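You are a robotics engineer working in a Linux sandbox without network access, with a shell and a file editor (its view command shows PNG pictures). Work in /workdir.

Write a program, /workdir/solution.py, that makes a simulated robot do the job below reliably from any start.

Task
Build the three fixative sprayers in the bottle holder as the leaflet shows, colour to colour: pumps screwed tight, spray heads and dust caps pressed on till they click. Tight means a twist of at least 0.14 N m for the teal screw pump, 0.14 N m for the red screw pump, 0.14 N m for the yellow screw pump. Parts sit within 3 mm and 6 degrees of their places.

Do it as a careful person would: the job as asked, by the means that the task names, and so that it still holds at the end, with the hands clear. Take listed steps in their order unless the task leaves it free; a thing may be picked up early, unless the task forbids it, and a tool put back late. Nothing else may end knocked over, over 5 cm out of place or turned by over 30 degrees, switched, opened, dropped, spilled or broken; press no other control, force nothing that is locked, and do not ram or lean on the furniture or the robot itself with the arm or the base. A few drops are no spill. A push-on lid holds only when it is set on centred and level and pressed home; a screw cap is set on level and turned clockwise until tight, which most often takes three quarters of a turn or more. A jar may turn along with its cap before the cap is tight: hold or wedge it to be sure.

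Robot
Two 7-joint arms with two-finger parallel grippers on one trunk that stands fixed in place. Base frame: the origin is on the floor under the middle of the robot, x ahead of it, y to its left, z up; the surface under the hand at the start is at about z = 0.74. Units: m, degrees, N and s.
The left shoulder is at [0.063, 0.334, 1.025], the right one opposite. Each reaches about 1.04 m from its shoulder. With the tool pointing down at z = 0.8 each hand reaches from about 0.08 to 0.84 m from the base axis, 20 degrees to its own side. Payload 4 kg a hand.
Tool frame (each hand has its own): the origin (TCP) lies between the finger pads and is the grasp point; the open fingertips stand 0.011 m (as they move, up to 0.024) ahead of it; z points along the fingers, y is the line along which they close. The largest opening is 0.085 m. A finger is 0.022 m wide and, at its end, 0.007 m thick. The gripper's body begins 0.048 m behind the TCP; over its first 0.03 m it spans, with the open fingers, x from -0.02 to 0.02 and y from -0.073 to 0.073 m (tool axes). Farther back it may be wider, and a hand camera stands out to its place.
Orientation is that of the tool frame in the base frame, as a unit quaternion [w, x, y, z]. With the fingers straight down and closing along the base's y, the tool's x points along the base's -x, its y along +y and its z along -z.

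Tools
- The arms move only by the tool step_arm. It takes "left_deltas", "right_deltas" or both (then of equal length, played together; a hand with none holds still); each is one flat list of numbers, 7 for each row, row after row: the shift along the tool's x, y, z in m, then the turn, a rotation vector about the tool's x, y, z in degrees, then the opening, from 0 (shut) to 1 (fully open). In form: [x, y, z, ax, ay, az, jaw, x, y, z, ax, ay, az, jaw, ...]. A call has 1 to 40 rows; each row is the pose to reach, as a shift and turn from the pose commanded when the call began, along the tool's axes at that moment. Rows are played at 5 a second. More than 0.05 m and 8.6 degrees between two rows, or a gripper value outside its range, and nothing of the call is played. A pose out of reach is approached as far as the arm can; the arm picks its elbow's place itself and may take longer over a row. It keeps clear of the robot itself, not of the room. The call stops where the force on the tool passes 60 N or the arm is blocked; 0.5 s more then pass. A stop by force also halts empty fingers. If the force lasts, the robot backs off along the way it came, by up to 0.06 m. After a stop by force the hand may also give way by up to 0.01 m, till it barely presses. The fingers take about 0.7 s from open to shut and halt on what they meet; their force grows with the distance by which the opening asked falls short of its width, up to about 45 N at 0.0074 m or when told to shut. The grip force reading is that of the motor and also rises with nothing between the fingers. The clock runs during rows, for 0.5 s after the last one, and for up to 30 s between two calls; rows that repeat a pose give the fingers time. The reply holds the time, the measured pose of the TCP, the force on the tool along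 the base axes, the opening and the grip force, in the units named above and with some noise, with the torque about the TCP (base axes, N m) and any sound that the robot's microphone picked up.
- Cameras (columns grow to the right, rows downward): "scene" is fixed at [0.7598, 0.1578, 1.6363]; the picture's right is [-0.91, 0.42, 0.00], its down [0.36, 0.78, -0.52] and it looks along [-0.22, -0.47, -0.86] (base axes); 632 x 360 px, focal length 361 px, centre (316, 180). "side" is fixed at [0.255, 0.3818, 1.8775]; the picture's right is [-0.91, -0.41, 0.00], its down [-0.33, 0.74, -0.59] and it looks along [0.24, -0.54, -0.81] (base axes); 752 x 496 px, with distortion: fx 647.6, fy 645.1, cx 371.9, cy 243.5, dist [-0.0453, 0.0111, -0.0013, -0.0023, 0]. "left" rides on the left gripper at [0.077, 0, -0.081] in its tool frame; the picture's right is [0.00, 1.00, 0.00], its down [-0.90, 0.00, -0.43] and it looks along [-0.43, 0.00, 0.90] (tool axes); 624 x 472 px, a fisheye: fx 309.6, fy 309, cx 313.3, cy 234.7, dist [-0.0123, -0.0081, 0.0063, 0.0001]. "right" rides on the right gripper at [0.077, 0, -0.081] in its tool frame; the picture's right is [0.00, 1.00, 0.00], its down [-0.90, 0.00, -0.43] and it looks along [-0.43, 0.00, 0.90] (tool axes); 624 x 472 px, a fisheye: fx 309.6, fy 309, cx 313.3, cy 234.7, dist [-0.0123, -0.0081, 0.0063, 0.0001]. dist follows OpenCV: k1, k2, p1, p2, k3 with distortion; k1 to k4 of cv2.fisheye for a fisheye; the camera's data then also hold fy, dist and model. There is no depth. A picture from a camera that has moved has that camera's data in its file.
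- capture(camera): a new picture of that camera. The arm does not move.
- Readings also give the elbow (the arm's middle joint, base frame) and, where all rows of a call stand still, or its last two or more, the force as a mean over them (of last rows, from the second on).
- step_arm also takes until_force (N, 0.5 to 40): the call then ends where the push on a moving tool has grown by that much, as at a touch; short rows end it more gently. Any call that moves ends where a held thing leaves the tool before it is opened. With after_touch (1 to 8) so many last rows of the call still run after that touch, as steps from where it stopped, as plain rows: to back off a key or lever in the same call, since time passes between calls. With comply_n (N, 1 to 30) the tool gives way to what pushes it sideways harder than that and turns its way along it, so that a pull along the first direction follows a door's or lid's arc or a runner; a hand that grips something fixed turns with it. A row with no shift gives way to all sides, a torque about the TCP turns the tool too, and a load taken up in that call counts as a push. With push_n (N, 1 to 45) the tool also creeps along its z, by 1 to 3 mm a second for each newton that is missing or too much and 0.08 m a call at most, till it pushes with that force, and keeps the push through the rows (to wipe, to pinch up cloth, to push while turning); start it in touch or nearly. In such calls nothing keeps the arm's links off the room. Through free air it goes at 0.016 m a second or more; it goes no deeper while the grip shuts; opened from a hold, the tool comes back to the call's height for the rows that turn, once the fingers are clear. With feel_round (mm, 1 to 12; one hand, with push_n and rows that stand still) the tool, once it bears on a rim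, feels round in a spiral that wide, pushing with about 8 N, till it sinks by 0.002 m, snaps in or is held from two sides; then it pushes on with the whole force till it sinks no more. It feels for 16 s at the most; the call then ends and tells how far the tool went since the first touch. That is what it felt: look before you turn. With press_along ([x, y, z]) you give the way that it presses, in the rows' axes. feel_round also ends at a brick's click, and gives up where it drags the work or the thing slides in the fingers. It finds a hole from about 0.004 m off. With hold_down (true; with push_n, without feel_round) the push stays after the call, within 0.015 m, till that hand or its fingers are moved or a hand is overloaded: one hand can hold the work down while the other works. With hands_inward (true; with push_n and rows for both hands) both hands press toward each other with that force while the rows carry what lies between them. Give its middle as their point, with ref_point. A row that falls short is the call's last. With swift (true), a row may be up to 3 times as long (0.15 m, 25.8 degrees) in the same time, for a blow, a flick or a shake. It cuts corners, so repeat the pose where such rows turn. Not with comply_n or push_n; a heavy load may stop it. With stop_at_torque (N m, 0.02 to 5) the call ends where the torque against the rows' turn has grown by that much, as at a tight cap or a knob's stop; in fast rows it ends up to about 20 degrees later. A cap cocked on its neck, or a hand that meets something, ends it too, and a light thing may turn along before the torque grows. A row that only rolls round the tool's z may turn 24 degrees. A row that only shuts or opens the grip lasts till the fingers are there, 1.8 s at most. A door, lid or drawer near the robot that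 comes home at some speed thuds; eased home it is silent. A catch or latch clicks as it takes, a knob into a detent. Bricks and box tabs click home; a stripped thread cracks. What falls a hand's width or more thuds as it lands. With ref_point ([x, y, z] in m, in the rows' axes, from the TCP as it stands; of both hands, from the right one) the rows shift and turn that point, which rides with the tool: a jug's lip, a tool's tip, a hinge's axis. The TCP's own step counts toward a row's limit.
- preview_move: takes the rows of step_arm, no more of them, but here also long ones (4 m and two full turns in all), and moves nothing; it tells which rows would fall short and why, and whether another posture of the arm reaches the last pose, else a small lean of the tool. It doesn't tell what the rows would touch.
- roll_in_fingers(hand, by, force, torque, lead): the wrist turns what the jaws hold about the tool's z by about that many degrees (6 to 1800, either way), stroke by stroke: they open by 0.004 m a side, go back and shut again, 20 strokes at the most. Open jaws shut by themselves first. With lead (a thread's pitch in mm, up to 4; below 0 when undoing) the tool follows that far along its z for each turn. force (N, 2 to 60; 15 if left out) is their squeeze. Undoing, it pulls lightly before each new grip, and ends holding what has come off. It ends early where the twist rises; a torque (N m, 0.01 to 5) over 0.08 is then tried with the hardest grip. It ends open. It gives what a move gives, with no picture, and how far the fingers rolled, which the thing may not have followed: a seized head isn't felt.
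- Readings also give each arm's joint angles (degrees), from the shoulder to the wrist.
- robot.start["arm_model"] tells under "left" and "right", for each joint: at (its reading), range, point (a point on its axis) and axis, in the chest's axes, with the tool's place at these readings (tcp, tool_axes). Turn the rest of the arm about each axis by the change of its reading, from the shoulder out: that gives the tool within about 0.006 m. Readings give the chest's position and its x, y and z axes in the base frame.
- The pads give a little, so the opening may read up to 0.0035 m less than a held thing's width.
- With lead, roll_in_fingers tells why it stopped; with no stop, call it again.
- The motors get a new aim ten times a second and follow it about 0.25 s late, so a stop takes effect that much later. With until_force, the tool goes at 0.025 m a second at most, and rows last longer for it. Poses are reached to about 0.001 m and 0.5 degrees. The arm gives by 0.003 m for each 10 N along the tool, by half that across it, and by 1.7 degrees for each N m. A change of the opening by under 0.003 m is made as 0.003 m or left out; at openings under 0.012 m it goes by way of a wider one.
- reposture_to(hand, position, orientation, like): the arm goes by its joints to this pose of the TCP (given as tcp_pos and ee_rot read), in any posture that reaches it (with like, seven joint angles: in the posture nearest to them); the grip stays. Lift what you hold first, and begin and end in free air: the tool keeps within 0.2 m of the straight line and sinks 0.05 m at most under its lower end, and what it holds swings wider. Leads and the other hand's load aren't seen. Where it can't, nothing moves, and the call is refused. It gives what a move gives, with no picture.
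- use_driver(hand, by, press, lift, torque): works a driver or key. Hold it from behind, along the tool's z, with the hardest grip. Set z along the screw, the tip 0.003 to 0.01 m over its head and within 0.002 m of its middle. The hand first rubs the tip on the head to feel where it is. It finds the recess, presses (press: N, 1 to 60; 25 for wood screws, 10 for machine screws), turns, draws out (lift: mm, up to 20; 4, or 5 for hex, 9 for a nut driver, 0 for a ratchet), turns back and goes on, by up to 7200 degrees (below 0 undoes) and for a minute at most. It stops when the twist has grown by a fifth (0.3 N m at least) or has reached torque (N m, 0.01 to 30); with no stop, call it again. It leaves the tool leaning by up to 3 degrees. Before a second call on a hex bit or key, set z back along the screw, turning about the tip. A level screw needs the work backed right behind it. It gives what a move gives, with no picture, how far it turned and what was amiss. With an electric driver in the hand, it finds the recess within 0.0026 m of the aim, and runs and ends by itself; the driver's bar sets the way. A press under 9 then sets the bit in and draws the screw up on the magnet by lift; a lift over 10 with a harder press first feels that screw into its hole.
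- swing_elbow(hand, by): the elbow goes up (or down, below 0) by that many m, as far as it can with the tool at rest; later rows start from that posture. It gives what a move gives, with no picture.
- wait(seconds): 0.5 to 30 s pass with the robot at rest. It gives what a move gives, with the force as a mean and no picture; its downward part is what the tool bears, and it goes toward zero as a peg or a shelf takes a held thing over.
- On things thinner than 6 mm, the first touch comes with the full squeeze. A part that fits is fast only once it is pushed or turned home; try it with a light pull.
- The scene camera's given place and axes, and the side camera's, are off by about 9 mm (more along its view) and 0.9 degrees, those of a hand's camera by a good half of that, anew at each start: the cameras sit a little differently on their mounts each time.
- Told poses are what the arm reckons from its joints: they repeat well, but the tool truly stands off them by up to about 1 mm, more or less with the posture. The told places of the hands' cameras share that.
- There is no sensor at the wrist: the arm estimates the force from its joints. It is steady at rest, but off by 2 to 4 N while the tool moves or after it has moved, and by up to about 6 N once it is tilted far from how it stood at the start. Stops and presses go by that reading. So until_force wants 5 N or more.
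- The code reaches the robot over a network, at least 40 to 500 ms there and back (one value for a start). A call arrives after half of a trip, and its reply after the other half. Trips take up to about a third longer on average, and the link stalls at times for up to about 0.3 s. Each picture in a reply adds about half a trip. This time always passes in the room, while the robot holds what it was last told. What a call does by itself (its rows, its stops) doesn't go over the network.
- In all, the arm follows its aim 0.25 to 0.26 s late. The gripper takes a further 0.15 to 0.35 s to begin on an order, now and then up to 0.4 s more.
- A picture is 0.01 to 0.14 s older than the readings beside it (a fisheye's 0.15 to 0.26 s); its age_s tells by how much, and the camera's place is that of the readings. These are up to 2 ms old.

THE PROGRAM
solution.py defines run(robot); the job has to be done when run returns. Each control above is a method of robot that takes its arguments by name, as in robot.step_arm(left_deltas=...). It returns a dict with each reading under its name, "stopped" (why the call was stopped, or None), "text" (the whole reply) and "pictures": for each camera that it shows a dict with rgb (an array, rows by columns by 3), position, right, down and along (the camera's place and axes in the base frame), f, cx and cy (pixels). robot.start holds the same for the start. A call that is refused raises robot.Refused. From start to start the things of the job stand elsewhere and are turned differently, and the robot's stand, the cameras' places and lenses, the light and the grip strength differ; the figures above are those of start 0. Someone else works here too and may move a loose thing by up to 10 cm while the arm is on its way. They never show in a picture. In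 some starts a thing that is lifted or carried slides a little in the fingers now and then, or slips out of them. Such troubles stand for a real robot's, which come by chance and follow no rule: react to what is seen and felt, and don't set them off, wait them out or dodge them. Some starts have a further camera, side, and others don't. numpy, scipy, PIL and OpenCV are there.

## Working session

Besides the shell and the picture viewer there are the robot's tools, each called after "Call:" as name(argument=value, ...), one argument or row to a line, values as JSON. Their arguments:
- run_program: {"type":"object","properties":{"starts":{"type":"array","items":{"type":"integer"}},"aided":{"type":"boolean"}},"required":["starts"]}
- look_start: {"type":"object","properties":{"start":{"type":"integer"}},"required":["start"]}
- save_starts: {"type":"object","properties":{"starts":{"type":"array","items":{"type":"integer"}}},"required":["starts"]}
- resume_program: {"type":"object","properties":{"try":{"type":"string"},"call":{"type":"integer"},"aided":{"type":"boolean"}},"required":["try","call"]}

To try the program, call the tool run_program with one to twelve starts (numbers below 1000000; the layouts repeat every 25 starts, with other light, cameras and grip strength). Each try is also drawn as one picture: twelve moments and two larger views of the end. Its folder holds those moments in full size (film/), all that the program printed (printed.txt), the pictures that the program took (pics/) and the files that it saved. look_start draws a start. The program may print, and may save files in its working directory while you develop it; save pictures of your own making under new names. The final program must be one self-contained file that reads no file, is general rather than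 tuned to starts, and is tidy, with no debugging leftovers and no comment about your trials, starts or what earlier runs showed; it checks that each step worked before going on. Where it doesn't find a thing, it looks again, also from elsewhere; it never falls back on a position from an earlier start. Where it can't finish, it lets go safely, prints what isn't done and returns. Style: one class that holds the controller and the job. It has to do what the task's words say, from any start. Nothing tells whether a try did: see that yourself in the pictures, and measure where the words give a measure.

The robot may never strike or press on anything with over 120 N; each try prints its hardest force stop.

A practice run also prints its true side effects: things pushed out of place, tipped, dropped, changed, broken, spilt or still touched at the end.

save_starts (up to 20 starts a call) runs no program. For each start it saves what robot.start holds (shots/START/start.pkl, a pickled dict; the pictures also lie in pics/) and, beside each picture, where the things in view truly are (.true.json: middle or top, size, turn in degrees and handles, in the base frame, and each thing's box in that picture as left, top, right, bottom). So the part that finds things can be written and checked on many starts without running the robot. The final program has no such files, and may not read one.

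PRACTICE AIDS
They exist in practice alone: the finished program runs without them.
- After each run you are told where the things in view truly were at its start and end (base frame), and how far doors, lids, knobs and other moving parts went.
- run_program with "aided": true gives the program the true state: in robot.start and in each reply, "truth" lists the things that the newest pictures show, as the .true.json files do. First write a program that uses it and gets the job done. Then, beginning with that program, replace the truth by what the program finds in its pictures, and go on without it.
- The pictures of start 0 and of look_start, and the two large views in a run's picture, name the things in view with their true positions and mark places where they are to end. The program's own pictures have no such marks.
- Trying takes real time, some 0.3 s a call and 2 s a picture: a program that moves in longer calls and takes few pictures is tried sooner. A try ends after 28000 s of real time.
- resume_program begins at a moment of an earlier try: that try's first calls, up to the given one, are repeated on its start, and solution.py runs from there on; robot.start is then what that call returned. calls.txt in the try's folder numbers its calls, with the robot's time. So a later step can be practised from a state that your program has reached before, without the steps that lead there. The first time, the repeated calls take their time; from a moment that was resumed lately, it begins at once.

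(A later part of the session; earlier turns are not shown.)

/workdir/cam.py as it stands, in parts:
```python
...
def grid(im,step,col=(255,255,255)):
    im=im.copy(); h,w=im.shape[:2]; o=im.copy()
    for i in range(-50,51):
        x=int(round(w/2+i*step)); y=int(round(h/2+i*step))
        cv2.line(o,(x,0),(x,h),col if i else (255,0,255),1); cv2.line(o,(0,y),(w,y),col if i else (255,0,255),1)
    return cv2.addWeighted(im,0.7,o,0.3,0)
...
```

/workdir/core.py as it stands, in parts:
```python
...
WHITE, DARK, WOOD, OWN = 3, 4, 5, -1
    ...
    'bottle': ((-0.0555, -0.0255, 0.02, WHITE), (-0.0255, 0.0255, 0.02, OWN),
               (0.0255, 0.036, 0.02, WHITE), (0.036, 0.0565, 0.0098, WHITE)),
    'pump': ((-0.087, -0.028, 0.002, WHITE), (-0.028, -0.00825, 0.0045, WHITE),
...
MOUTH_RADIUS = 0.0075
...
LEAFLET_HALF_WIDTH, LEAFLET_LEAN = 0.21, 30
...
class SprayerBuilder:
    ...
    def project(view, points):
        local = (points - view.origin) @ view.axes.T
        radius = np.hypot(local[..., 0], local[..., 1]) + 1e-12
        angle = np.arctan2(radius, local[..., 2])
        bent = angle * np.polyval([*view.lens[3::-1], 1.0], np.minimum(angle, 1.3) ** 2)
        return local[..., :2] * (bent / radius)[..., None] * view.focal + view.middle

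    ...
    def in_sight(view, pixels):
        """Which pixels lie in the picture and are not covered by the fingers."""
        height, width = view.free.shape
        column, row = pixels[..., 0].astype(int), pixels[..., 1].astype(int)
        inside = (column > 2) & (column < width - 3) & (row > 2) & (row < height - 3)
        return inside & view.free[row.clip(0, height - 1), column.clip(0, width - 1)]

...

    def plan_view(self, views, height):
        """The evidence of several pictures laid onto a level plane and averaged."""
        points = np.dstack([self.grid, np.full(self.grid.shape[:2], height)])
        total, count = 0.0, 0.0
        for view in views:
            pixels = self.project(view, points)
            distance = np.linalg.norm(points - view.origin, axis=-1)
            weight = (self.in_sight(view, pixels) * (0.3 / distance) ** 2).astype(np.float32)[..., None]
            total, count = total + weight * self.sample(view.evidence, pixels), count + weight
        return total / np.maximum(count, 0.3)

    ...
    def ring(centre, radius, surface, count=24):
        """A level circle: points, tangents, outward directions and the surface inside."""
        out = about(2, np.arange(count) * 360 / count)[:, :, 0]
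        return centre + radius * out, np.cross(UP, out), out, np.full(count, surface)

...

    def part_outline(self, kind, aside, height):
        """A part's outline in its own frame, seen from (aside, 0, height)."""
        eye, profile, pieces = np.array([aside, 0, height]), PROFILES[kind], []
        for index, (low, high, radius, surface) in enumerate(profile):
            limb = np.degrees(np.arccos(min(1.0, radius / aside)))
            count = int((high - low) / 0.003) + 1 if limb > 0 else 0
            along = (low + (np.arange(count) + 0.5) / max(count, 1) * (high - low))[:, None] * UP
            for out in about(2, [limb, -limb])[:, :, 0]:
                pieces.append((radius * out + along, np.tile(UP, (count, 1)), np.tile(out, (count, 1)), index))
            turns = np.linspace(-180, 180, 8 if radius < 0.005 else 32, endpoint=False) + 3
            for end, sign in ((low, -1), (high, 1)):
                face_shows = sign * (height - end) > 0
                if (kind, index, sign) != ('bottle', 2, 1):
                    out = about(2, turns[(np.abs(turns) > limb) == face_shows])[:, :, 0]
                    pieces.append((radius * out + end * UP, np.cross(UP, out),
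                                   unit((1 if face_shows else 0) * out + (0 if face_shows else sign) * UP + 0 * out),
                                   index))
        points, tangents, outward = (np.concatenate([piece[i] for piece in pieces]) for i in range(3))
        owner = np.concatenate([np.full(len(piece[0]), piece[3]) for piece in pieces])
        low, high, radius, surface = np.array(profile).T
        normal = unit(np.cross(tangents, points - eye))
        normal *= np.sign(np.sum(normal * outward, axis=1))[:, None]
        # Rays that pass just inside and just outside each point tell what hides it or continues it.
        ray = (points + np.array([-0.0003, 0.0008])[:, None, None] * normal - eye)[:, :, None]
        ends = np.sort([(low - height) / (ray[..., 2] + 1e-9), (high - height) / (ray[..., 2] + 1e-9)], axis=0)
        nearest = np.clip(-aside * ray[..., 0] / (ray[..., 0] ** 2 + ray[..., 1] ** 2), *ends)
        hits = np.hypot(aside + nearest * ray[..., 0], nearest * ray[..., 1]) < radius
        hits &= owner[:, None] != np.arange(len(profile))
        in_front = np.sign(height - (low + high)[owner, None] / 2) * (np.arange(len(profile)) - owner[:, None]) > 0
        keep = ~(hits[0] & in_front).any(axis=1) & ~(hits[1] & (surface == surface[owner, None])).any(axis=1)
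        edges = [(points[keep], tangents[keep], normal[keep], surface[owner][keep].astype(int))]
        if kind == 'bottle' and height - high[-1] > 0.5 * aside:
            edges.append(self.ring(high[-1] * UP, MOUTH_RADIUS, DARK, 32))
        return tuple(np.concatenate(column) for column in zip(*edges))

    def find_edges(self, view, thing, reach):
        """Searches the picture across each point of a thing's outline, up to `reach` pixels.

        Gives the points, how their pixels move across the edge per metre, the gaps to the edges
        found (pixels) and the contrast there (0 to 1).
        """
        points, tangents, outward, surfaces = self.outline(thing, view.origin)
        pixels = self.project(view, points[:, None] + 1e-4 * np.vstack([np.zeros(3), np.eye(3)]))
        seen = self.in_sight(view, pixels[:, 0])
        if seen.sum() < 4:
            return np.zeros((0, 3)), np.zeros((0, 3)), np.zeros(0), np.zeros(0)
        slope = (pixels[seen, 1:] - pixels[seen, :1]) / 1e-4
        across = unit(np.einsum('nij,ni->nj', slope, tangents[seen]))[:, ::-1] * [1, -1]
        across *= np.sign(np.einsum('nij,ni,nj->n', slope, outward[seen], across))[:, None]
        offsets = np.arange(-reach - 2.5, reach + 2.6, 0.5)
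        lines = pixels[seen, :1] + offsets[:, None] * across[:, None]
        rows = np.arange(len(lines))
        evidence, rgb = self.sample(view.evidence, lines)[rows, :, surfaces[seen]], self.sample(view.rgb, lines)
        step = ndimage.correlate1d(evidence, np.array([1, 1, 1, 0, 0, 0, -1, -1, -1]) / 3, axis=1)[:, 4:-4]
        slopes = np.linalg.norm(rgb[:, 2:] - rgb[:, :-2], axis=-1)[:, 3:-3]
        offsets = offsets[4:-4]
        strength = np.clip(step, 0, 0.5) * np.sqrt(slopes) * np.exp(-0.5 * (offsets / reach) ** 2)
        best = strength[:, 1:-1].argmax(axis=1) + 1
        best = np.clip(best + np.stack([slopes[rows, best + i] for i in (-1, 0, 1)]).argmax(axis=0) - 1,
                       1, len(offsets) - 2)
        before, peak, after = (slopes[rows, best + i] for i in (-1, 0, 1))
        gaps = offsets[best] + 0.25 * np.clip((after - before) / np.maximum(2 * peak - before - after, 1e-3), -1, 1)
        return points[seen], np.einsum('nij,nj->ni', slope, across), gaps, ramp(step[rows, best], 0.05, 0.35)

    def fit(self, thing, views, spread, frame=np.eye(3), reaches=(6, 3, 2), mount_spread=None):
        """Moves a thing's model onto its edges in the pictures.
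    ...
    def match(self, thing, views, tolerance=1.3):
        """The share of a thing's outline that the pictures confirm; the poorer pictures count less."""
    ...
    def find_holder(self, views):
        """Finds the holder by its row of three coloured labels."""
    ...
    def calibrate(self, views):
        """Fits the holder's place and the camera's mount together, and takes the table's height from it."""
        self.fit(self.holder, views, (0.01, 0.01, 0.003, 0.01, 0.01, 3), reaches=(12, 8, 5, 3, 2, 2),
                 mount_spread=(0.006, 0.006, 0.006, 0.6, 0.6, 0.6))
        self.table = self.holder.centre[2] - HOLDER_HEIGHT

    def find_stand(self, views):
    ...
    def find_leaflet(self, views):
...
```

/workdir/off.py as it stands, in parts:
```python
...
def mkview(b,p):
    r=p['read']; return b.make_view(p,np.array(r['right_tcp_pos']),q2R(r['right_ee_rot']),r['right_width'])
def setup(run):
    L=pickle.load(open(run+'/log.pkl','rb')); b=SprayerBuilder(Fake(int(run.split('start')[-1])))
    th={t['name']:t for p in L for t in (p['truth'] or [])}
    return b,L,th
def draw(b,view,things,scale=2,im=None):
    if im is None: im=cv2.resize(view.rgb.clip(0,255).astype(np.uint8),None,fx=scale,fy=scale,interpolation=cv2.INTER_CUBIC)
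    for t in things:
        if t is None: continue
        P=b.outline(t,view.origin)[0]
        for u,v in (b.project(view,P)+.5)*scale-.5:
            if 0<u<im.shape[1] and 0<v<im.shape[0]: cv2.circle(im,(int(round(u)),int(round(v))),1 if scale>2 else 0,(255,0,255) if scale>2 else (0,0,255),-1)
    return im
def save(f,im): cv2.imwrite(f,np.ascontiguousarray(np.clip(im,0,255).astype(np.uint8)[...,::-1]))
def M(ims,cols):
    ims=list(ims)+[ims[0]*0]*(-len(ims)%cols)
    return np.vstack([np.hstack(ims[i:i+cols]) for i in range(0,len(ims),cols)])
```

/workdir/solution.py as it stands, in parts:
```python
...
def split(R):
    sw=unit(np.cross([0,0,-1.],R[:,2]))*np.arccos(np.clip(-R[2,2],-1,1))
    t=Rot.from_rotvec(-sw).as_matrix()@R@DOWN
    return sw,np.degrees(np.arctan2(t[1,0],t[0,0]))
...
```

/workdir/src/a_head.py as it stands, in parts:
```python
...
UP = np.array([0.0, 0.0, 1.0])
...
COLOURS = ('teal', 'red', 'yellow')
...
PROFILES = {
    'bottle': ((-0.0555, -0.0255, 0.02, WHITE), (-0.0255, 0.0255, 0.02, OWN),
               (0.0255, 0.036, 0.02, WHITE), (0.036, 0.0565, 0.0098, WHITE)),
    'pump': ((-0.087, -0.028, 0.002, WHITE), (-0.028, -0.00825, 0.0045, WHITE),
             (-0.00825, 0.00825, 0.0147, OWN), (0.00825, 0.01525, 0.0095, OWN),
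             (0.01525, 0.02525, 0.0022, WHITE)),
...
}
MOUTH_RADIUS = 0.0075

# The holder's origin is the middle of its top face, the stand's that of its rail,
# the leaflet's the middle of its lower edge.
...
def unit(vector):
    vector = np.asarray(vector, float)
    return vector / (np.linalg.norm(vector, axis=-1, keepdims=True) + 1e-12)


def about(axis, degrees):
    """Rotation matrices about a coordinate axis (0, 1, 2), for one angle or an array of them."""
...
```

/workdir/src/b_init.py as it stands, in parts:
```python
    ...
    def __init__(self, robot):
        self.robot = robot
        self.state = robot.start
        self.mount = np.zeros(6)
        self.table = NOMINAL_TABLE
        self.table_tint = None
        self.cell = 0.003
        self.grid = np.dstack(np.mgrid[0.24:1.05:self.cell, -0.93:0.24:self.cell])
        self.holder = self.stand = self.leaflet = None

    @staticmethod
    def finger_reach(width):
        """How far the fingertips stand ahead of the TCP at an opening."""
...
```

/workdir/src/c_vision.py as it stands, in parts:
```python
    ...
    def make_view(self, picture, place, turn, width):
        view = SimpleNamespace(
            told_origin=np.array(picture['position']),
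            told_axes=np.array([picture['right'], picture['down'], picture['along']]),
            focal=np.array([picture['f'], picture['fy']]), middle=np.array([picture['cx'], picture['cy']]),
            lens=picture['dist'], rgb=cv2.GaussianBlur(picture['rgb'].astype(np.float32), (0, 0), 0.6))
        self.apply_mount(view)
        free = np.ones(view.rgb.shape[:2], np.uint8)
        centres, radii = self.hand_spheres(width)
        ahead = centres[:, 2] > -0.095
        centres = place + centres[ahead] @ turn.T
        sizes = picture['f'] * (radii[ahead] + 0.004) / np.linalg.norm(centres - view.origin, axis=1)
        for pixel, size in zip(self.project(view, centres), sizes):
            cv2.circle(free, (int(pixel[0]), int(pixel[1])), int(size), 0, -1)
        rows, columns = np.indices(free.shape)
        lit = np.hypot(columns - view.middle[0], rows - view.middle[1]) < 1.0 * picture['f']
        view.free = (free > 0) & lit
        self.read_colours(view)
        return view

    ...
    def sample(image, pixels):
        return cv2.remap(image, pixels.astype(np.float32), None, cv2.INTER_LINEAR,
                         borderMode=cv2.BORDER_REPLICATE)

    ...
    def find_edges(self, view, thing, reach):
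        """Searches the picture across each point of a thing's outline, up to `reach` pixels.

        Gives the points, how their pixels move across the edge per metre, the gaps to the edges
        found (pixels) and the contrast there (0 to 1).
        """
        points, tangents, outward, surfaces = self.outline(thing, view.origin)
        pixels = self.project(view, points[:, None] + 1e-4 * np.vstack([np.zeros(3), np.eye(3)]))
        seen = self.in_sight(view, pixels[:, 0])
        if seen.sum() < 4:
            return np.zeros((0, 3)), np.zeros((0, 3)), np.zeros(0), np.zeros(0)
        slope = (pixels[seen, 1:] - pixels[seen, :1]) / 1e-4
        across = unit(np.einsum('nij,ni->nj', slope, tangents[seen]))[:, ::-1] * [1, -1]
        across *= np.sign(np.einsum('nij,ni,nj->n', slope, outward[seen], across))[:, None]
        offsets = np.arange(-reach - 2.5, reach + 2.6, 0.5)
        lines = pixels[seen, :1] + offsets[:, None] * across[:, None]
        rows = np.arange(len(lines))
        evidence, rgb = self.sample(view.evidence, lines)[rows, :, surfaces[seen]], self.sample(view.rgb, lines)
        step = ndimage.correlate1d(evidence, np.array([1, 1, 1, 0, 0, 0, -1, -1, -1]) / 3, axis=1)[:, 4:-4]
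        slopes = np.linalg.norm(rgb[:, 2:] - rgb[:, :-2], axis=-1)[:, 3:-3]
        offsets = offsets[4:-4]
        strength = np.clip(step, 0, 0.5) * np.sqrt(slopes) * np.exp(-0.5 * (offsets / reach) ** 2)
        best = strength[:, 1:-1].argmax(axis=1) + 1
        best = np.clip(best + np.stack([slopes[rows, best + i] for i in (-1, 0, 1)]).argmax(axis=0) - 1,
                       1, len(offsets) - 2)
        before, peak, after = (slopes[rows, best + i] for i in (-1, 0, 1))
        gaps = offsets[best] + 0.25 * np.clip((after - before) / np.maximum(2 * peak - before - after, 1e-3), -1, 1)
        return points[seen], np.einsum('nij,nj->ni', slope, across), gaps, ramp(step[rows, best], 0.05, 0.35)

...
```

View /workdir/m1.png

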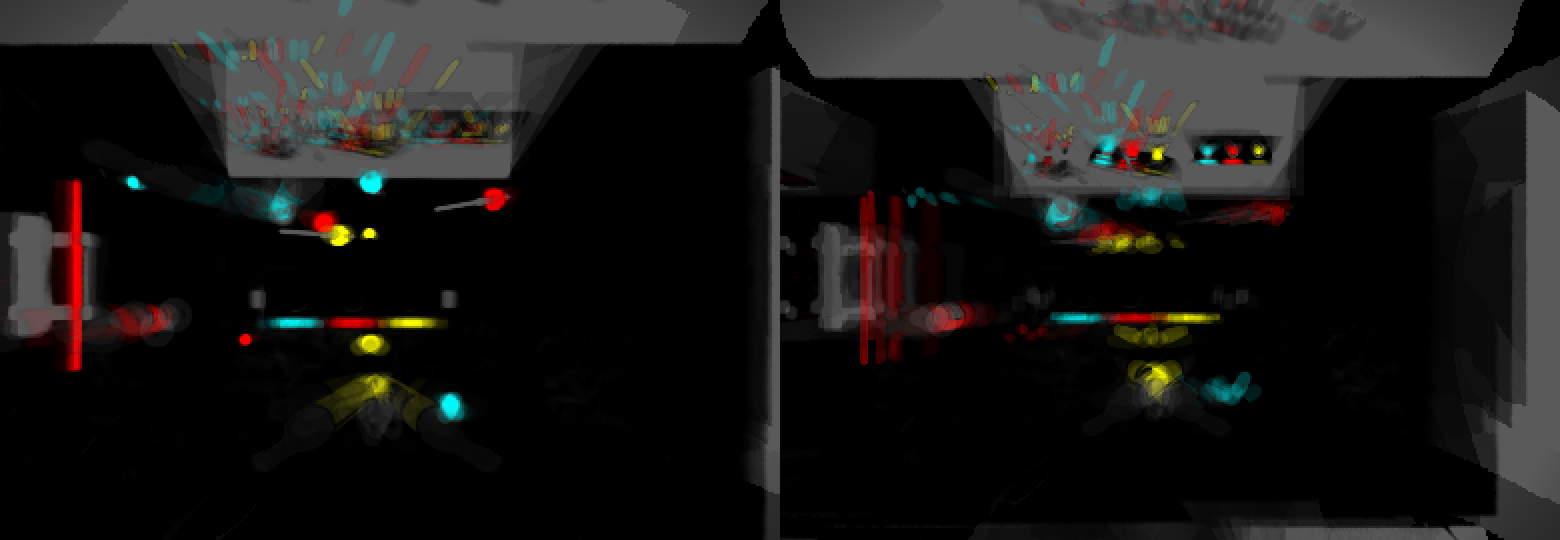

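```bash
cd /workdir; cat > src/d_find.py <<'E'

    def views_of(self, place, views, count):
        """The nearest pictures in which no fixture hides a place."""
        solids, ranked = self.solids(parts=False), []
        for view in views:
            line = place + np.linspace(0.04, 0.6, 30)[:, None] * (view.origin - place)
            if self.in_sight(view, self.project(view, place)) and self.distance(line, solids).min() > 0:
                ranked.append((np.linalg.norm(view.origin - place), len(ranked), view))
        return [view for *_, view in sorted(ranked)[:count]]

    def guess_part(self, kind, colour, place, views, toppled):
        """The best fitting pose of a part near a spot of its colour; `toppled` also tries odd poses."""
        yaws = about(2, np.arange(0, 360, 15))[:, :, 0]
        radius, foot = max(piece[2] for piece in PROFILES[kind]), -PROFILES[kind][0][0]
        if kind == 'pump':
            poses = [(radius, unit(level + rise * UP)) for level in yaws for rise in (0, -0.35, -0.8)]
            poses += [(radius, unit(level + 0.35 * UP)) for level in yaws if toppled]
        else:
            poses = [(foot, UP)] + [(radius, level) for level in yaws[::1 if kind == 'bottle' else 2] if toppled]
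        lift = max(0.0, place[2] - self.table - 0.014) if kind != 'bottle' else 0.0
        options = [self.part(kind, colour, [*place[:2], self.table + lift + height], axis) for height, axis in poses]
        if len(options) > 3:
            options = options[:1] + sorted(options[1:], key=lambda part: -self.match(part, views[:3], 2.5))[:3]
        for part in options:
            sway = 0.01 if part.axes[2, 2] > 0.99 else 10
            self.fit(part, views, (0.006, 0.006, 0.002 + lift, sway, sway, sway), reaches=(8, 4, 2))
        return max(options, key=lambda part: part.match + 0.05 * part.axes[2, 2])

    def colour_spots(self, plan, size, floor):
        """The peaks of a plan view's channel, strongest first."""
        plan, spots = cv2.GaussianBlur(plan, (0, 0), 0.35 * size / self.cell), []
        while plan.max() > floor and len(spots) < 30:
            spots.append(self.grid[np.unravel_index(plan.argmax(), plan.shape)])
            plan[np.linalg.norm(self.grid - spots[-1], axis=-1) < 1.6 * size] = 0
        return spots

    def find_parts(self, views, wanted, toppled=False):
        """Looks for the wanted parts (kind, colour) in several pictures and notes those that it finds."""
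        for key in wanted:
            self.parts.pop(key, None)
        levels = [(0.055, 0.02, 0.12, ('bottle',)), (0.012, 0.01, 0.25, ('cap', 'head', 'pump'))]
        if toppled:
            levels += [(0.02, 0.02, 0.2, ('bottle',)), (0.04, 0.01, 0.4, ('cap', 'head', 'pump'))]
        options = []
        for height, size, floor, kinds in levels:
            plan = self.plan_view(views, self.table + height)
            points = np.dstack([self.grid, np.full(self.grid.shape[:2], self.table + height)])
            plan[self.distance(points, self.solids()) < 0.003] = 0
            for colour in range(3):
                for spot in self.colour_spots(plan[..., colour], size, floor):
                    place = np.array([*spot, self.table + height])
                    near = self.views_of(place, views, 6)
                    for kind in kinds:
                        sure = [part for part in options if part.match > 0.7 or part.kind == 'bottle' and part.match > 0.5]
                        explained = any(part.colour == colour and self.overlap(part, place, 0.006) for part in sure)
                        if (kind, colour) in wanted and near and not explained:
                            options.append(self.guess_part(kind, colour, place, near, toppled))
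        for part in sorted(options, key=lambda option: -option.match):
            taken = any(self.overlap(other, part.centre, 0.003) for other in self.parts.values())
            if part.match > LEAST_MATCH[part.kind] and (part.kind, part.colour) not in self.parts and not taken:
                self.parts[part.kind, part.colour] = part
        self.options = options

    def overlap(self, part, place, margin):
        return self.distance(place[None], self.part_solids(part))[0] < margin

    # ------------------------------------------------------------------ room to move

    @staticmethod
    def part_solids(part):
        """A part as cylinders: (centre, axes, half sizes); a cylinder has a radius and a half length."""
        return [(part.centre + (low + high) / 2 * part.axes[:, 2], part.axes, np.array([radius, (high - low) / 2]))
                for low, high, radius, _ in PROFILES[part.kind]]

    def solids(self, parts=True, without=()):
        """All that is known to stand on the table, as boxes and cylinders."""
        solids = [(thing.centre + thing.axes @ middle, thing.axes @ axes, np.array(half))
                  for thing in (self.holder, self.stand, self.leaflet) if thing
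                  for middle, half, axes in thing.boxes]
        if parts:
            solids += self.clutter
            for part in self.parts.values():
                if not any(part is other for other in without):
                    solids += self.part_solids(part)
        return solids

    @staticmethod
    def distance(points, solids, within=0.1):
        """The distance of each point from the nearest solid, up to `within`; below zero inside one."""
        flat = points.reshape(-1, 3)
        nearest = np.full(len(flat), within)
        for centre, axes, half in solids:
            local = np.abs(flat @ axes - centre @ axes)
            close = np.flatnonzero((local < half[[0, -2, -1]] + within).all(axis=1))
            local = local[close]
            if len(half) == 2:
                local = np.column_stack([np.hypot(local[:, 0], local[:, 1]), local[:, 2]])
            beyond = local - half
            gap = np.linalg.norm(np.maximum(beyond, 0), axis=1) + np.minimum(beyond.max(axis=1), 0)
            nearest[close] = np.minimum(nearest[close], gap)
        return nearest.reshape(points.shape[:-1])
E
python - <<'E'
import re
f='/workdir/src/a_head.py'; s=open(f).read()
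s=s.replace("MOUTH_RADIUS = 0.0075\n","MOUTH_RADIUS = 0.0075\nLEAST_MATCH = {'bottle': 0.35, 'pump': 0.4, 'head': 0.5, 'cap': 0.5}\n"); open(f,'w').write(s)
f='/workdir/src/b_init.py'; s=open(f).read()
s=s.replace("self.leaflet = None\n","self.leaflet = None\n        self.parts = {}\n        self.clutter = []\n"); open(f,'w').write(s)
E
cat >> off.py <<'E'
NAME={'bottle':'small %s bottle','pump':'%s screw pump','head':'%s spray head','cap':'%s dust cap'}
ALL=[(k,c) for k in PROFILES for c in range(3)]
def tcentre(p): return p.centre+p.axes[:,2]*{'bottle':0.0005,'pump':-0.03075}.get(p.kind,0)
def world(run):
    b,L,th=setup(run); V=[mkview(b,p) for p in L]
    b.holder=b.find_holder(V[:9]); b.calibrate(V); b.stand=b.find_stand(V); b.leaflet=b.find_leaflet(V); return b,V,th
RUNS=sorted(glob.glob('runs/018_*'),key=lambda r:int(r.split('start')[1]))
E
cat > t1.py <<'E'
from off import *
for run in RUNS:
    b,V,th=world(run); t0=time.time(); b.find_parts(V,ALL); out=[]
    for k,c in ALL:
        p=b.parts.get((k,c)); T=np.array(th[NAME[k]%COLOURS[c]]['centre'])
        if p is None: out.append(f'{k}{c} MISSING'); continue
        wrong=[o.match for o in b.options if (o.kind,o.colour)==(k,c) and np.linalg.norm(tcentre(o)-T)>0.01]
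        out.append(f'{k[0]}{np.linalg.norm(tcentre(p)-T)*1000:.0f}/{p.match*100:.0f}/{max(wrong+[0])*100:.0f}')
    print(run[14:],' '.join(out),len(b.options),round(time.time()-t0,1))
    pickle.dump((b.holder,b.stand,b.leaflet,b.parts,b.table),open(f'w{run[14:]}.pkl','wb'))
E
python t1.py
```

```text
0 b2/70/13 b1/69/15 b1/57/11 p2/79/0 p1/91/38 p2/89/22 h2/97/38 h2/99/43 h2/89/50 c4/70/48 c2/90/60 c2/93/59 135 12.3
1 b2/64/10 bottle1 MISSING bottle2 MISSING p2/88/22 p2/84/34 p1/85/45 h2/78/34 h2/97/50 h2/85/48 c2/97/56 c2/95/57 c2/97/47 161 17.1
2 b1/62/12 b1/60/13 b1/61/10 p2/88/20 p2/79/37 p2/86/26 h2/88/35 h1/99/48 h2/88/32 c3/76/57 c2/93/66 c2/74/60 151 14.8
3 b3/53/10 b1/61/18 b1/53/9 p1/81/17 p1/81/36 p1/82/30 h2/86/41 h2/96/52 h1/86/51 c3/85/56 c2/87/55 c2/92/49 131 12.6
5 b2/73/10 b2/69/16 b3/66/8 p0/86/30 p1/87/38 p1/84/30 h2/98/36 h3/85/45 h2/95/39 c3/83/56 c3/87/58 c2/90/50 139 12.0
6 b1/67/12 b1/66/13 b1/67/12 p1/85/0 p2/89/31 p2/90/20 h2/80/41 h1/91/45 h2/82/41 c3/91/47 c2/88/53 c2/82/60 147 14.4
7 bottle0 MISSING bottle1 MISSING b2/63/12 p2/87/34 p2/73/33 p1/88/23 h3/87/42 h3/85/49 h2/85/39 c4/79/62 c3/89/57 c2/94/49 169 17.1
8 b2/75/10 b2/61/16 b2/62/9 p2/79/25 p2/82/35 p2/87/0 h3/91/49 h2/88/50 h2/81/45 c3/80/50 c2/99/48 c2/96/55 124 10.9
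9 bottle0 MISSING b1/69/14 bottle2 MISSING p1/90/24 p2/86/38 p2/88/16 h3/84/46 h2/89/47 h2/92/55 c3/84/60 c4/91/57 c3/92/61 150 15.8
10 bottle0 MISSING bottle1 MISSING bottle2 MISSING p2/87/25 p2/90/33 p1/87/25 h2/78/39 h1/98/48 h2/85/40 c2/88/60 c3/92/53 c2/91/55 164 16.6
11 b2/66/13 b2/61/14 b2/64/10 p1/80/11 p2/85/38 p1/75/24 h3/76/43 h2/98/45 h2/86/41 c2/92/65 c3/90/51 c3/85/64 143 13.9
24 bottle0 MISSING b1/64/14 b3/36/8 p1/66/25 p2/90/37 p1/84/22 h2/93/42 h3/78/47 h2/86/41 c3/89/44 c2/72/56 c2/83/56 163 15.8
```

```bash
cd /workdir; cat > t1.py <<'E'
from off import *
ims=[]
for run in (RUNS[1],RUNS[9]):
    b,V,th=world(run); plan=b.plan_view(V,b.table+0.055)
    for c in range(3):
        T=np.array(th[NAME['bottle']%COLOURS[c]]['centre']); sp=np.array(b.colour_spots(plan[...,c],0.02,0.12)); d=np.linalg.norm(sp-T[:2],axis=1)
        near=b.views_of(np.array([*sp[d.argmin()],0.795]),V,6); p=b.guess_part('bottle',c,np.array([*sp[d.argmin()],0.795]),near,False)
        print(len(sp),d.argmin(),sp[d.argmin()]-T[:2],len(near),p.centre-T,p.match)
        for v in near[:3]:
            u,w=b.project(v,T).astype(int)*3; im=np.pad(draw(b,v,[b.part('bottle',c,T-[0,0,.001],UP)],3),((170,170),(170,170),(0,0))); ims.append(im[w+20:w+320,u+20:u+320])
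save('m1.png',M(ims,6))
E
python t1.py
```

```text
20 0 [-0.01 -0.  ] 6 [ 0.001 -0.001 -0.001] 0.6400143358397723
30 1 [-0.014 -0.005] 6 [-0.009 -0.005  0.002] 0.0753188917336915
14 2 [0.014 0.006] 6 [ 0.009  0.001 -0.01 ] 0.14668241152516162
18 1 [-0.014  0.011] 6 [-0.004  0.005 -0.009] 0.1216478626310009
30 28 [0.006 0.016] 6 [0.005 0.008 0.002] 0.08888962654419164
19 0 [0.013 0.005] 6 [ 0.006  0.004 -0.   ] 0.12483258849087878
```

View /workdir/m1.png

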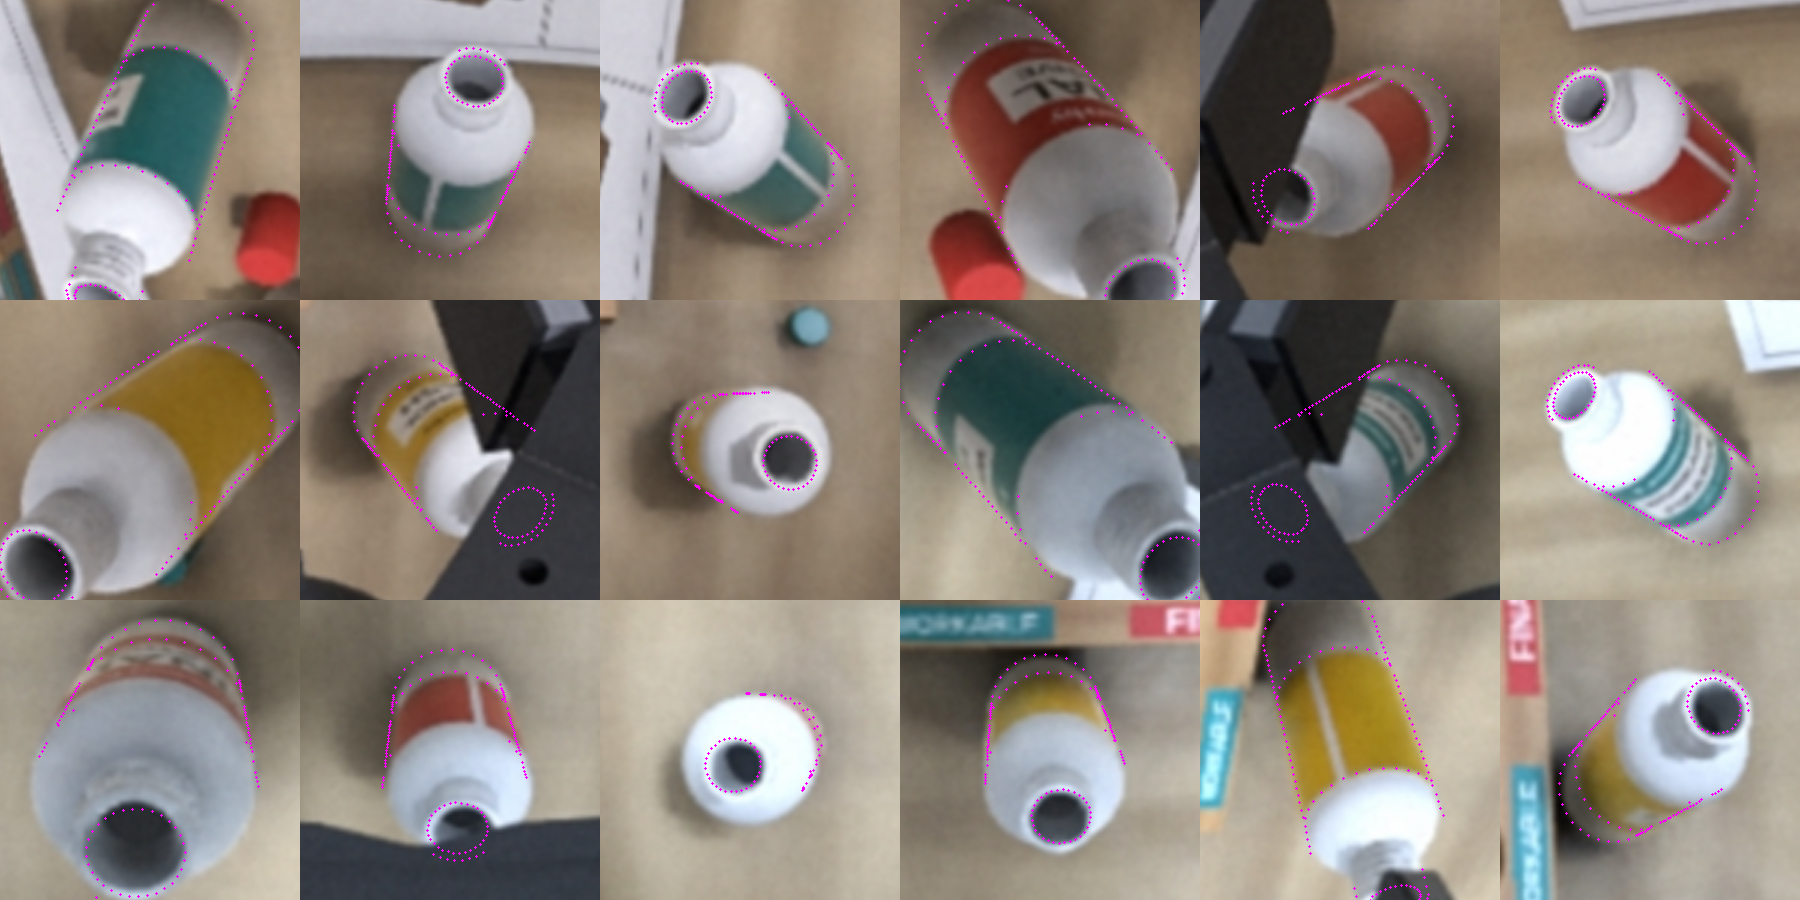

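```bash
cd /workdir; python - <<'E'
f='/workdir/src/c_vision.py'; s=open(f).read()
a=s.index("    def part_outline"); b=s.index("    def find_edges")
s=s[:a]+'''    def part_outline(self, kind, aside, height):
        """A part's outline in its own frame, seen from (aside, 0, height)."""
        eye, profile, pieces = np.array([aside, 0, height]), PROFILES[kind], []
        for index, (low, high, radius, _) in enumerate(profile):
            limb = np.degrees(np.arccos(min(1.0, radius / aside)))
            count = int((high - low) * np.sin(np.arctan2(aside, abs(height))) / 0.0025 + 0.5) if limb > 0 else 0
            along = (low + (np.arange(count) + 0.5) / max(count, 1) * (high - low))[:, None] * UP
            for out in about(2, [limb, -limb])[:, :, 0]:
                pieces.append((radius * out + along, 0 * along + UP, 0 * along + out, index))
            turns = np.linspace(-177, 183, 8 if radius < 0.005 else 32, endpoint=False)
            for end, sign in ((low, -1), (high, 1)):
                face_shows = sign * (height - end) > 0
                out = about(2, turns[(np.abs(turns) > limb) == face_shows])[:, :, 0]
                pieces.append((radius * out + end * UP, np.cross(UP, out), out + sign * UP, index))
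        points, tangents, outward = (np.concatenate([piece[i] for piece in pieces]) for i in range(3))
        owner = np.concatenate([np.full(len(piece[0]), piece[3]) for piece in pieces])
        low, high, radius, surface = np.array(profile).T
        normal = unit(np.cross(tangents, points - eye))
        normal *= np.sign(np.sum(normal * outward, axis=1))[:, None]
        # An edge shows where the ray just inside it meets its own piece first, and the ray just
        # outside meets another surface or nothing.
        ray = (points + np.array([-0.0001, 0.0005])[:, None, None] * normal - eye)[:, :, None]
        ends = np.sort([(low - height) / (ray[..., 2] + 1e-9), (high - height) / (ray[..., 2] + 1e-9)], axis=0)
        nearest = np.clip(-aside * ray[..., 0] / (ray[..., 0] ** 2 + ray[..., 1] ** 2), *ends)
        hits = np.hypot(aside + nearest * ray[..., 0], nearest * ray[..., 1]) < radius
        first = np.where(hits, np.abs(height - (low + high) / 2), np.inf).argmin(axis=-1)
        keep = (first[0] == owner) & ~(hits[1].any(axis=-1) & (surface[first[1]] == surface[owner]))
        edges = [(points[keep], tangents[keep], normal[keep], surface[owner][keep].astype(int))]
        if kind == 'bottle' and height - high[-1] > 0.5 * aside:
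            edges.append(self.ring(high[-1] * UP, MOUTH_RADIUS, DARK, 32))
        return tuple(np.concatenate(column) for column in zip(*edges))

'''+s[b:]
s=s.replace('''            weight = (self.in_sight(view, pixels) * (0.3 / distance) ** 2).astype(np.float32)[..., None]
''','''            seen = self.in_sight(view, pixels) & ~self.behind_leaflet(points, view.origin)
            weight = (seen * (0.3 / distance) ** 2).astype(np.float32)[..., None]
''')
s=s.replace('''    def plan_view(''','''    def behind_leaflet(self, points, eye):
        if self.leaflet is None:
            return np.zeros(points.shape[:-1], bool)
        sheet = self.leaflet.axes @ about(1, LEAFLET_LEAN - 90)
        points, eye = (points - self.leaflet.centre) @ sheet, (eye - self.leaflet.centre) @ sheet
        crossing = eye[1] + (points[..., 1] - eye[1]) * eye[2] / np.maximum(eye[2] - points[..., 2], 1e-6)
        return (points[..., 2] < 0) & (np.abs(crossing) < LEAFLET_HALF_WIDTH)

    def plan_view(''')
open(f,'w').write(s)
f='/workdir/src/a_head.py'; s=open(f).read()
s=s.replace("(0.0255, 0.036, 0.02, WHITE), (0.036, 0.0565, 0.0098, WHITE)),","(0.0255, 0.03, 0.02, WHITE), (0.03, 0.034, 0.0185, WHITE), (0.034, 0.038, 0.015, WHITE),\n               (0.038, 0.0565, 0.0098, WHITE)),"); open(f,'w').write(s)
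E
cat > t1.py <<'E'
from off import *
import core
from scipy.optimize import least_squares
W=[world(r) for r in RUNS[:8]]
def items(kind):
    out=[]
    for b,V,th in W:
        if kind=='pump': b.find_parts(V,[('pump',c) for c in range(3)])
        for c in range(3):
            T=np.array(th[NAME[kind]%COLOURS[c]]['centre']); p=b.parts[kind,c] if kind=='pump' else b.part(kind,c,T-[0,0,.0012],UP)
            near=b.views_of(p.centre,V,6)
            if kind!='pump': b.fit(p,near,(.002,.002,1e-5,.01,.01,.01))
            out.append((b,p,near))
    return out
# median gap (mm, outward) per profile feature
for kind in PROFILES:
    acc={}
    for b,p,near in items(kind):
        for v in near:
            P,sl,gap,con=b.find_edges(v,p,3); l=(P-p.centre)@p.axes; s=l[:,2]; r=np.hypot(l[:,0],l[:,1]); mm=gap/np.linalg.norm(sl,axis=1)*1000
            ends={e for q in PROFILES[kind] for e in q[:2]}
            for si,ri,m,c_,sv in zip(s,r,mm,con,unit(sl)@p.axes[:,2]):
                key=(round(ri*1000,1),next((round(e*1000,1) for e in ends if abs(e-si)<1e-5),999))
                acc.setdefault(key,[]).append((m,c_,sv))
    print(kind)
    for k,v in sorted(acc.items()):
        v=np.array(v); g=v[v[:,1]>0.5]
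        if len(g)>20: print('  r,s',*k,'n',len(v),'con %.2f gap %.2f iqr %.2f axial %.2f'%(v[:,1].mean(),np.median(g[:,0]),np.subtract(*np.percentile(g[:,0],[75,25])),g[:,2].mean()))
E
python t1.py
```

```text
bottle
  r,s 7.5 56.5 n 3739 con 0.95 gap -0.31 iqr 0.54 axial -0.01
  r,s 9.8 56.5 n 1443 con 0.84 gap 0.02 iqr 0.65 axial 0.50
  r,s 9.8 999 n 282 con 0.82 gap 0.16 iqr 0.67 axial -0.00
  r,s 15.0 38.0 n 175 con 0.80 gap -0.27 iqr 0.68 axial 0.61
  r,s 18.5 34.0 n 932 con 0.88 gap -0.49 iqr 0.63 axial 0.39
  r,s 20.0 -55.5 n 2031 con 0.47 gap -1.09 iqr 1.76 axial -0.25
  r,s 20.0 -25.5 n 2036 con 0.81 gap -0.41 iqr 0.68 axial -0.36
  r,s 20.0 25.5 n 1966 con 0.95 gap 0.29 iqr 0.61 axial -0.36
  r,s 20.0 30.0 n 1031 con 0.96 gap -0.36 iqr 0.48 axial 0.19
  r,s 20.0 999 n 4290 con 0.55 gap -0.45 iqr 1.47 axial -0.00
pump
  r,s 2.0 -87.0 n 516 con 0.90 gap -0.39 iqr 0.83 axial -0.75
  r,s 2.0 999 n 5659 con 0.92 gap -0.17 iqr 0.42 axial 0.00
  r,s 2.2 15.2 n 200 con 0.98 gap -0.13 iqr 0.62 axial -0.79
  r,s 2.2 25.2 n 517 con 0.93 gap -0.77 iqr 0.87 axial 0.77
  r,s 2.2 999 n 806 con 0.90 gap -0.24 iqr 0.81 axial -0.00
  r,s 4.5 -28.0 n 397 con 0.90 gap -2.40 iqr 0.98 axial -0.70
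  r,s 4.5 -8.2 n 308 con 0.93 gap -0.02 iqr 1.55 axial 0.73
  r,s 4.5 999 n 1808 con 0.94 gap -0.77 iqr 1.13 axial -0.00
  r,s 9.5 15.2 n 1909 con 0.99 gap -0.44 iqr 0.95 axial 0.82
  r,s 9.5 999 n 424 con 0.99 gap -0.10 iqr 0.71 axial 0.00
  r,s 14.7 -8.2 n 1911 con 0.94 gap -1.01 iqr 1.06 axial -0.80
  r,s 14.7 8.2 n 1206 con 0.98 gap -0.68 iqr 0.96 axial 0.71
  r,s 14.7 999 n 1636 con 0.98 gap -0.24 iqr 0.68 axial 0.00
head
  r,s 7.5 -8.0 n 2218 con 0.93 gap -0.71 iqr 0.71 axial -0.30
  r,s 7.5 8.0 n 2307 con 0.96 gap -0.60 iqr 0.62 axial 0.33
  r,s 7.5 999 n 850 con 0.97 gap -0.43 iqr 0.88 axial -0.00
cap
  r,s 12.5 -14.5 n 2022 con 0.98 gap -0.75 iqr 0.63 axial -0.28
  r,s 12.5 14.5 n 2301 con 0.97 gap -0.80 iqr 0.67 axial 0.33
  r,s 12.5 999 n 1389 con 0.98 gap -0.65 iqr 0.79 axial 0.00
```

```bash
cd /workdir; python - <<'E'
f='/workdir/src/c_vision.py'; s=open(f).read()
s=s.replace("""lens=picture['dist'], rgb=cv2.GaussianBlur(picture['rgb'].astype(np.float32), (0, 0), 0.6))
""","""lens=picture['dist'], rgb=cv2.GaussianBlur(picture['rgb'].astype(np.float32), (0, 0), 0.6),
            light=cv2.GaussianBlur((picture['rgb'].astype(np.float32) / 255) ** 2.2, (0, 0), 0.6))
""")
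s=s.replace("""evidence, rgb = self.sample(view.evidence, lines)[rows, :, surfaces[seen]], self.sample(view.rgb, lines)""","""evidence, light = self.sample(view.evidence, lines)[rows, :, surfaces[seen]], self.sample(view.light, lines)""")
s=s.replace("rgb[:, 2:] - rgb[:, :-2]","light[:, 2:] - light[:, :-2]").replace("after, 1e-3)","after, 1e-6)")
open(f,'w').write(s)
E
python t1.py; cat > t2.py <<'E'
from off import *
z=[]
for r in RUNS:
    b,V,th=world(r); z.append(b.holder.centre*1000)
print(np.array(z)[:,2])
E
python t2.py
```

```text
bottle
  r,s 7.5 56.5 n 3735 con 0.95 gap -0.11 iqr 0.50 axial -0.01
  r,s 9.8 56.5 n 1442 con 0.84 gap -0.04 iqr 0.62 axial 0.50
  r,s 9.8 999 n 282 con 0.81 gap 0.06 iqr 0.79 axial 0.00
  r,s 15.0 38.0 n 175 con 0.80 gap -0.45 iqr 0.60 axial 0.61
  r,s 18.5 34.0 n 933 con 0.88 gap -0.62 iqr 0.62 axial 0.39
  r,s 20.0 -55.5 n 2030 con 0.47 gap -1.23 iqr 1.64 axial -0.25
  r,s 20.0 -25.5 n 2034 con 0.81 gap -0.20 iqr 0.64 axial -0.36
  r,s 20.0 25.5 n 1964 con 0.95 gap 0.02 iqr 0.65 axial -0.36
  r,s 20.0 30.0 n 1031 con 0.96 gap -0.50 iqr 0.49 axial 0.19
  r,s 20.0 999 n 4288 con 0.55 gap -0.33 iqr 1.34 axial -0.00
pump
  r,s 2.0 -87.0 n 516 con 0.90 gap -0.46 iqr 0.82 axial -0.75
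  r,s 2.0 999 n 5660 con 0.90 gap -0.35 iqr 0.43 axial -0.00
  r,s 2.2 15.2 n 200 con 0.99 gap -0.38 iqr 0.69 axial -0.78
  r,s 2.2 25.2 n 519 con 0.92 gap -1.07 iqr 0.83 axial 0.77
  r,s 2.2 999 n 806 con 0.88 gap -0.42 iqr 0.85 axial -0.00
  r,s 4.5 -28.0 n 397 con 0.89 gap -2.51 iqr 1.04 axial -0.69
  r,s 4.5 -8.2 n 301 con 0.89 gap -0.47 iqr 2.14 axial 0.73
  r,s 4.5 999 n 1808 con 0.91 gap -1.17 iqr 1.16 axial -0.00
  r,s 9.5 15.2 n 1909 con 0.98 gap -0.38 iqr 0.90 axial 0.82
  r,s 9.5 999 n 423 con 0.98 gap 0.03 iqr 0.87 axial 0.00
  r,s 14.7 -8.2 n 1907 con 0.93 gap -0.72 iqr 0.94 axial -0.80
  r,s 14.7 8.2 n 1207 con 0.98 gap -0.59 iqr 0.97 axial 0.71
  r,s 14.7 999 n 1636 con 0.98 gap -0.14 iqr 0.76 axial -0.00
head
  r,s 7.5 -8.0 n 2218 con 0.90 gap -0.45 iqr 0.77 axial -0.30
  r,s 7.5 8.0 n 2307 con 0.96 gap -0.51 iqr 0.73 axial 0.33
  r,s 7.5 999 n 848 con 0.95 gap -0.25 iqr 1.26 axial 0.00
cap
  r,s 12.5 -14.5 n 2022 con 0.97 gap -0.51 iqr 0.65 axial -0.28
  r,s 12.5 14.5 n 2304 con 0.97 gap -0.79 iqr 0.82 axial 0.33
  r,s 12.5 999 n 1389 con 0.96 gap -0.48 iqr 1.18 axial -0.00
[768.777 769.072 769.181 769.368 769.008 769.349 768.734 768.923 769.138 769.181 768.714 768.857]
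```

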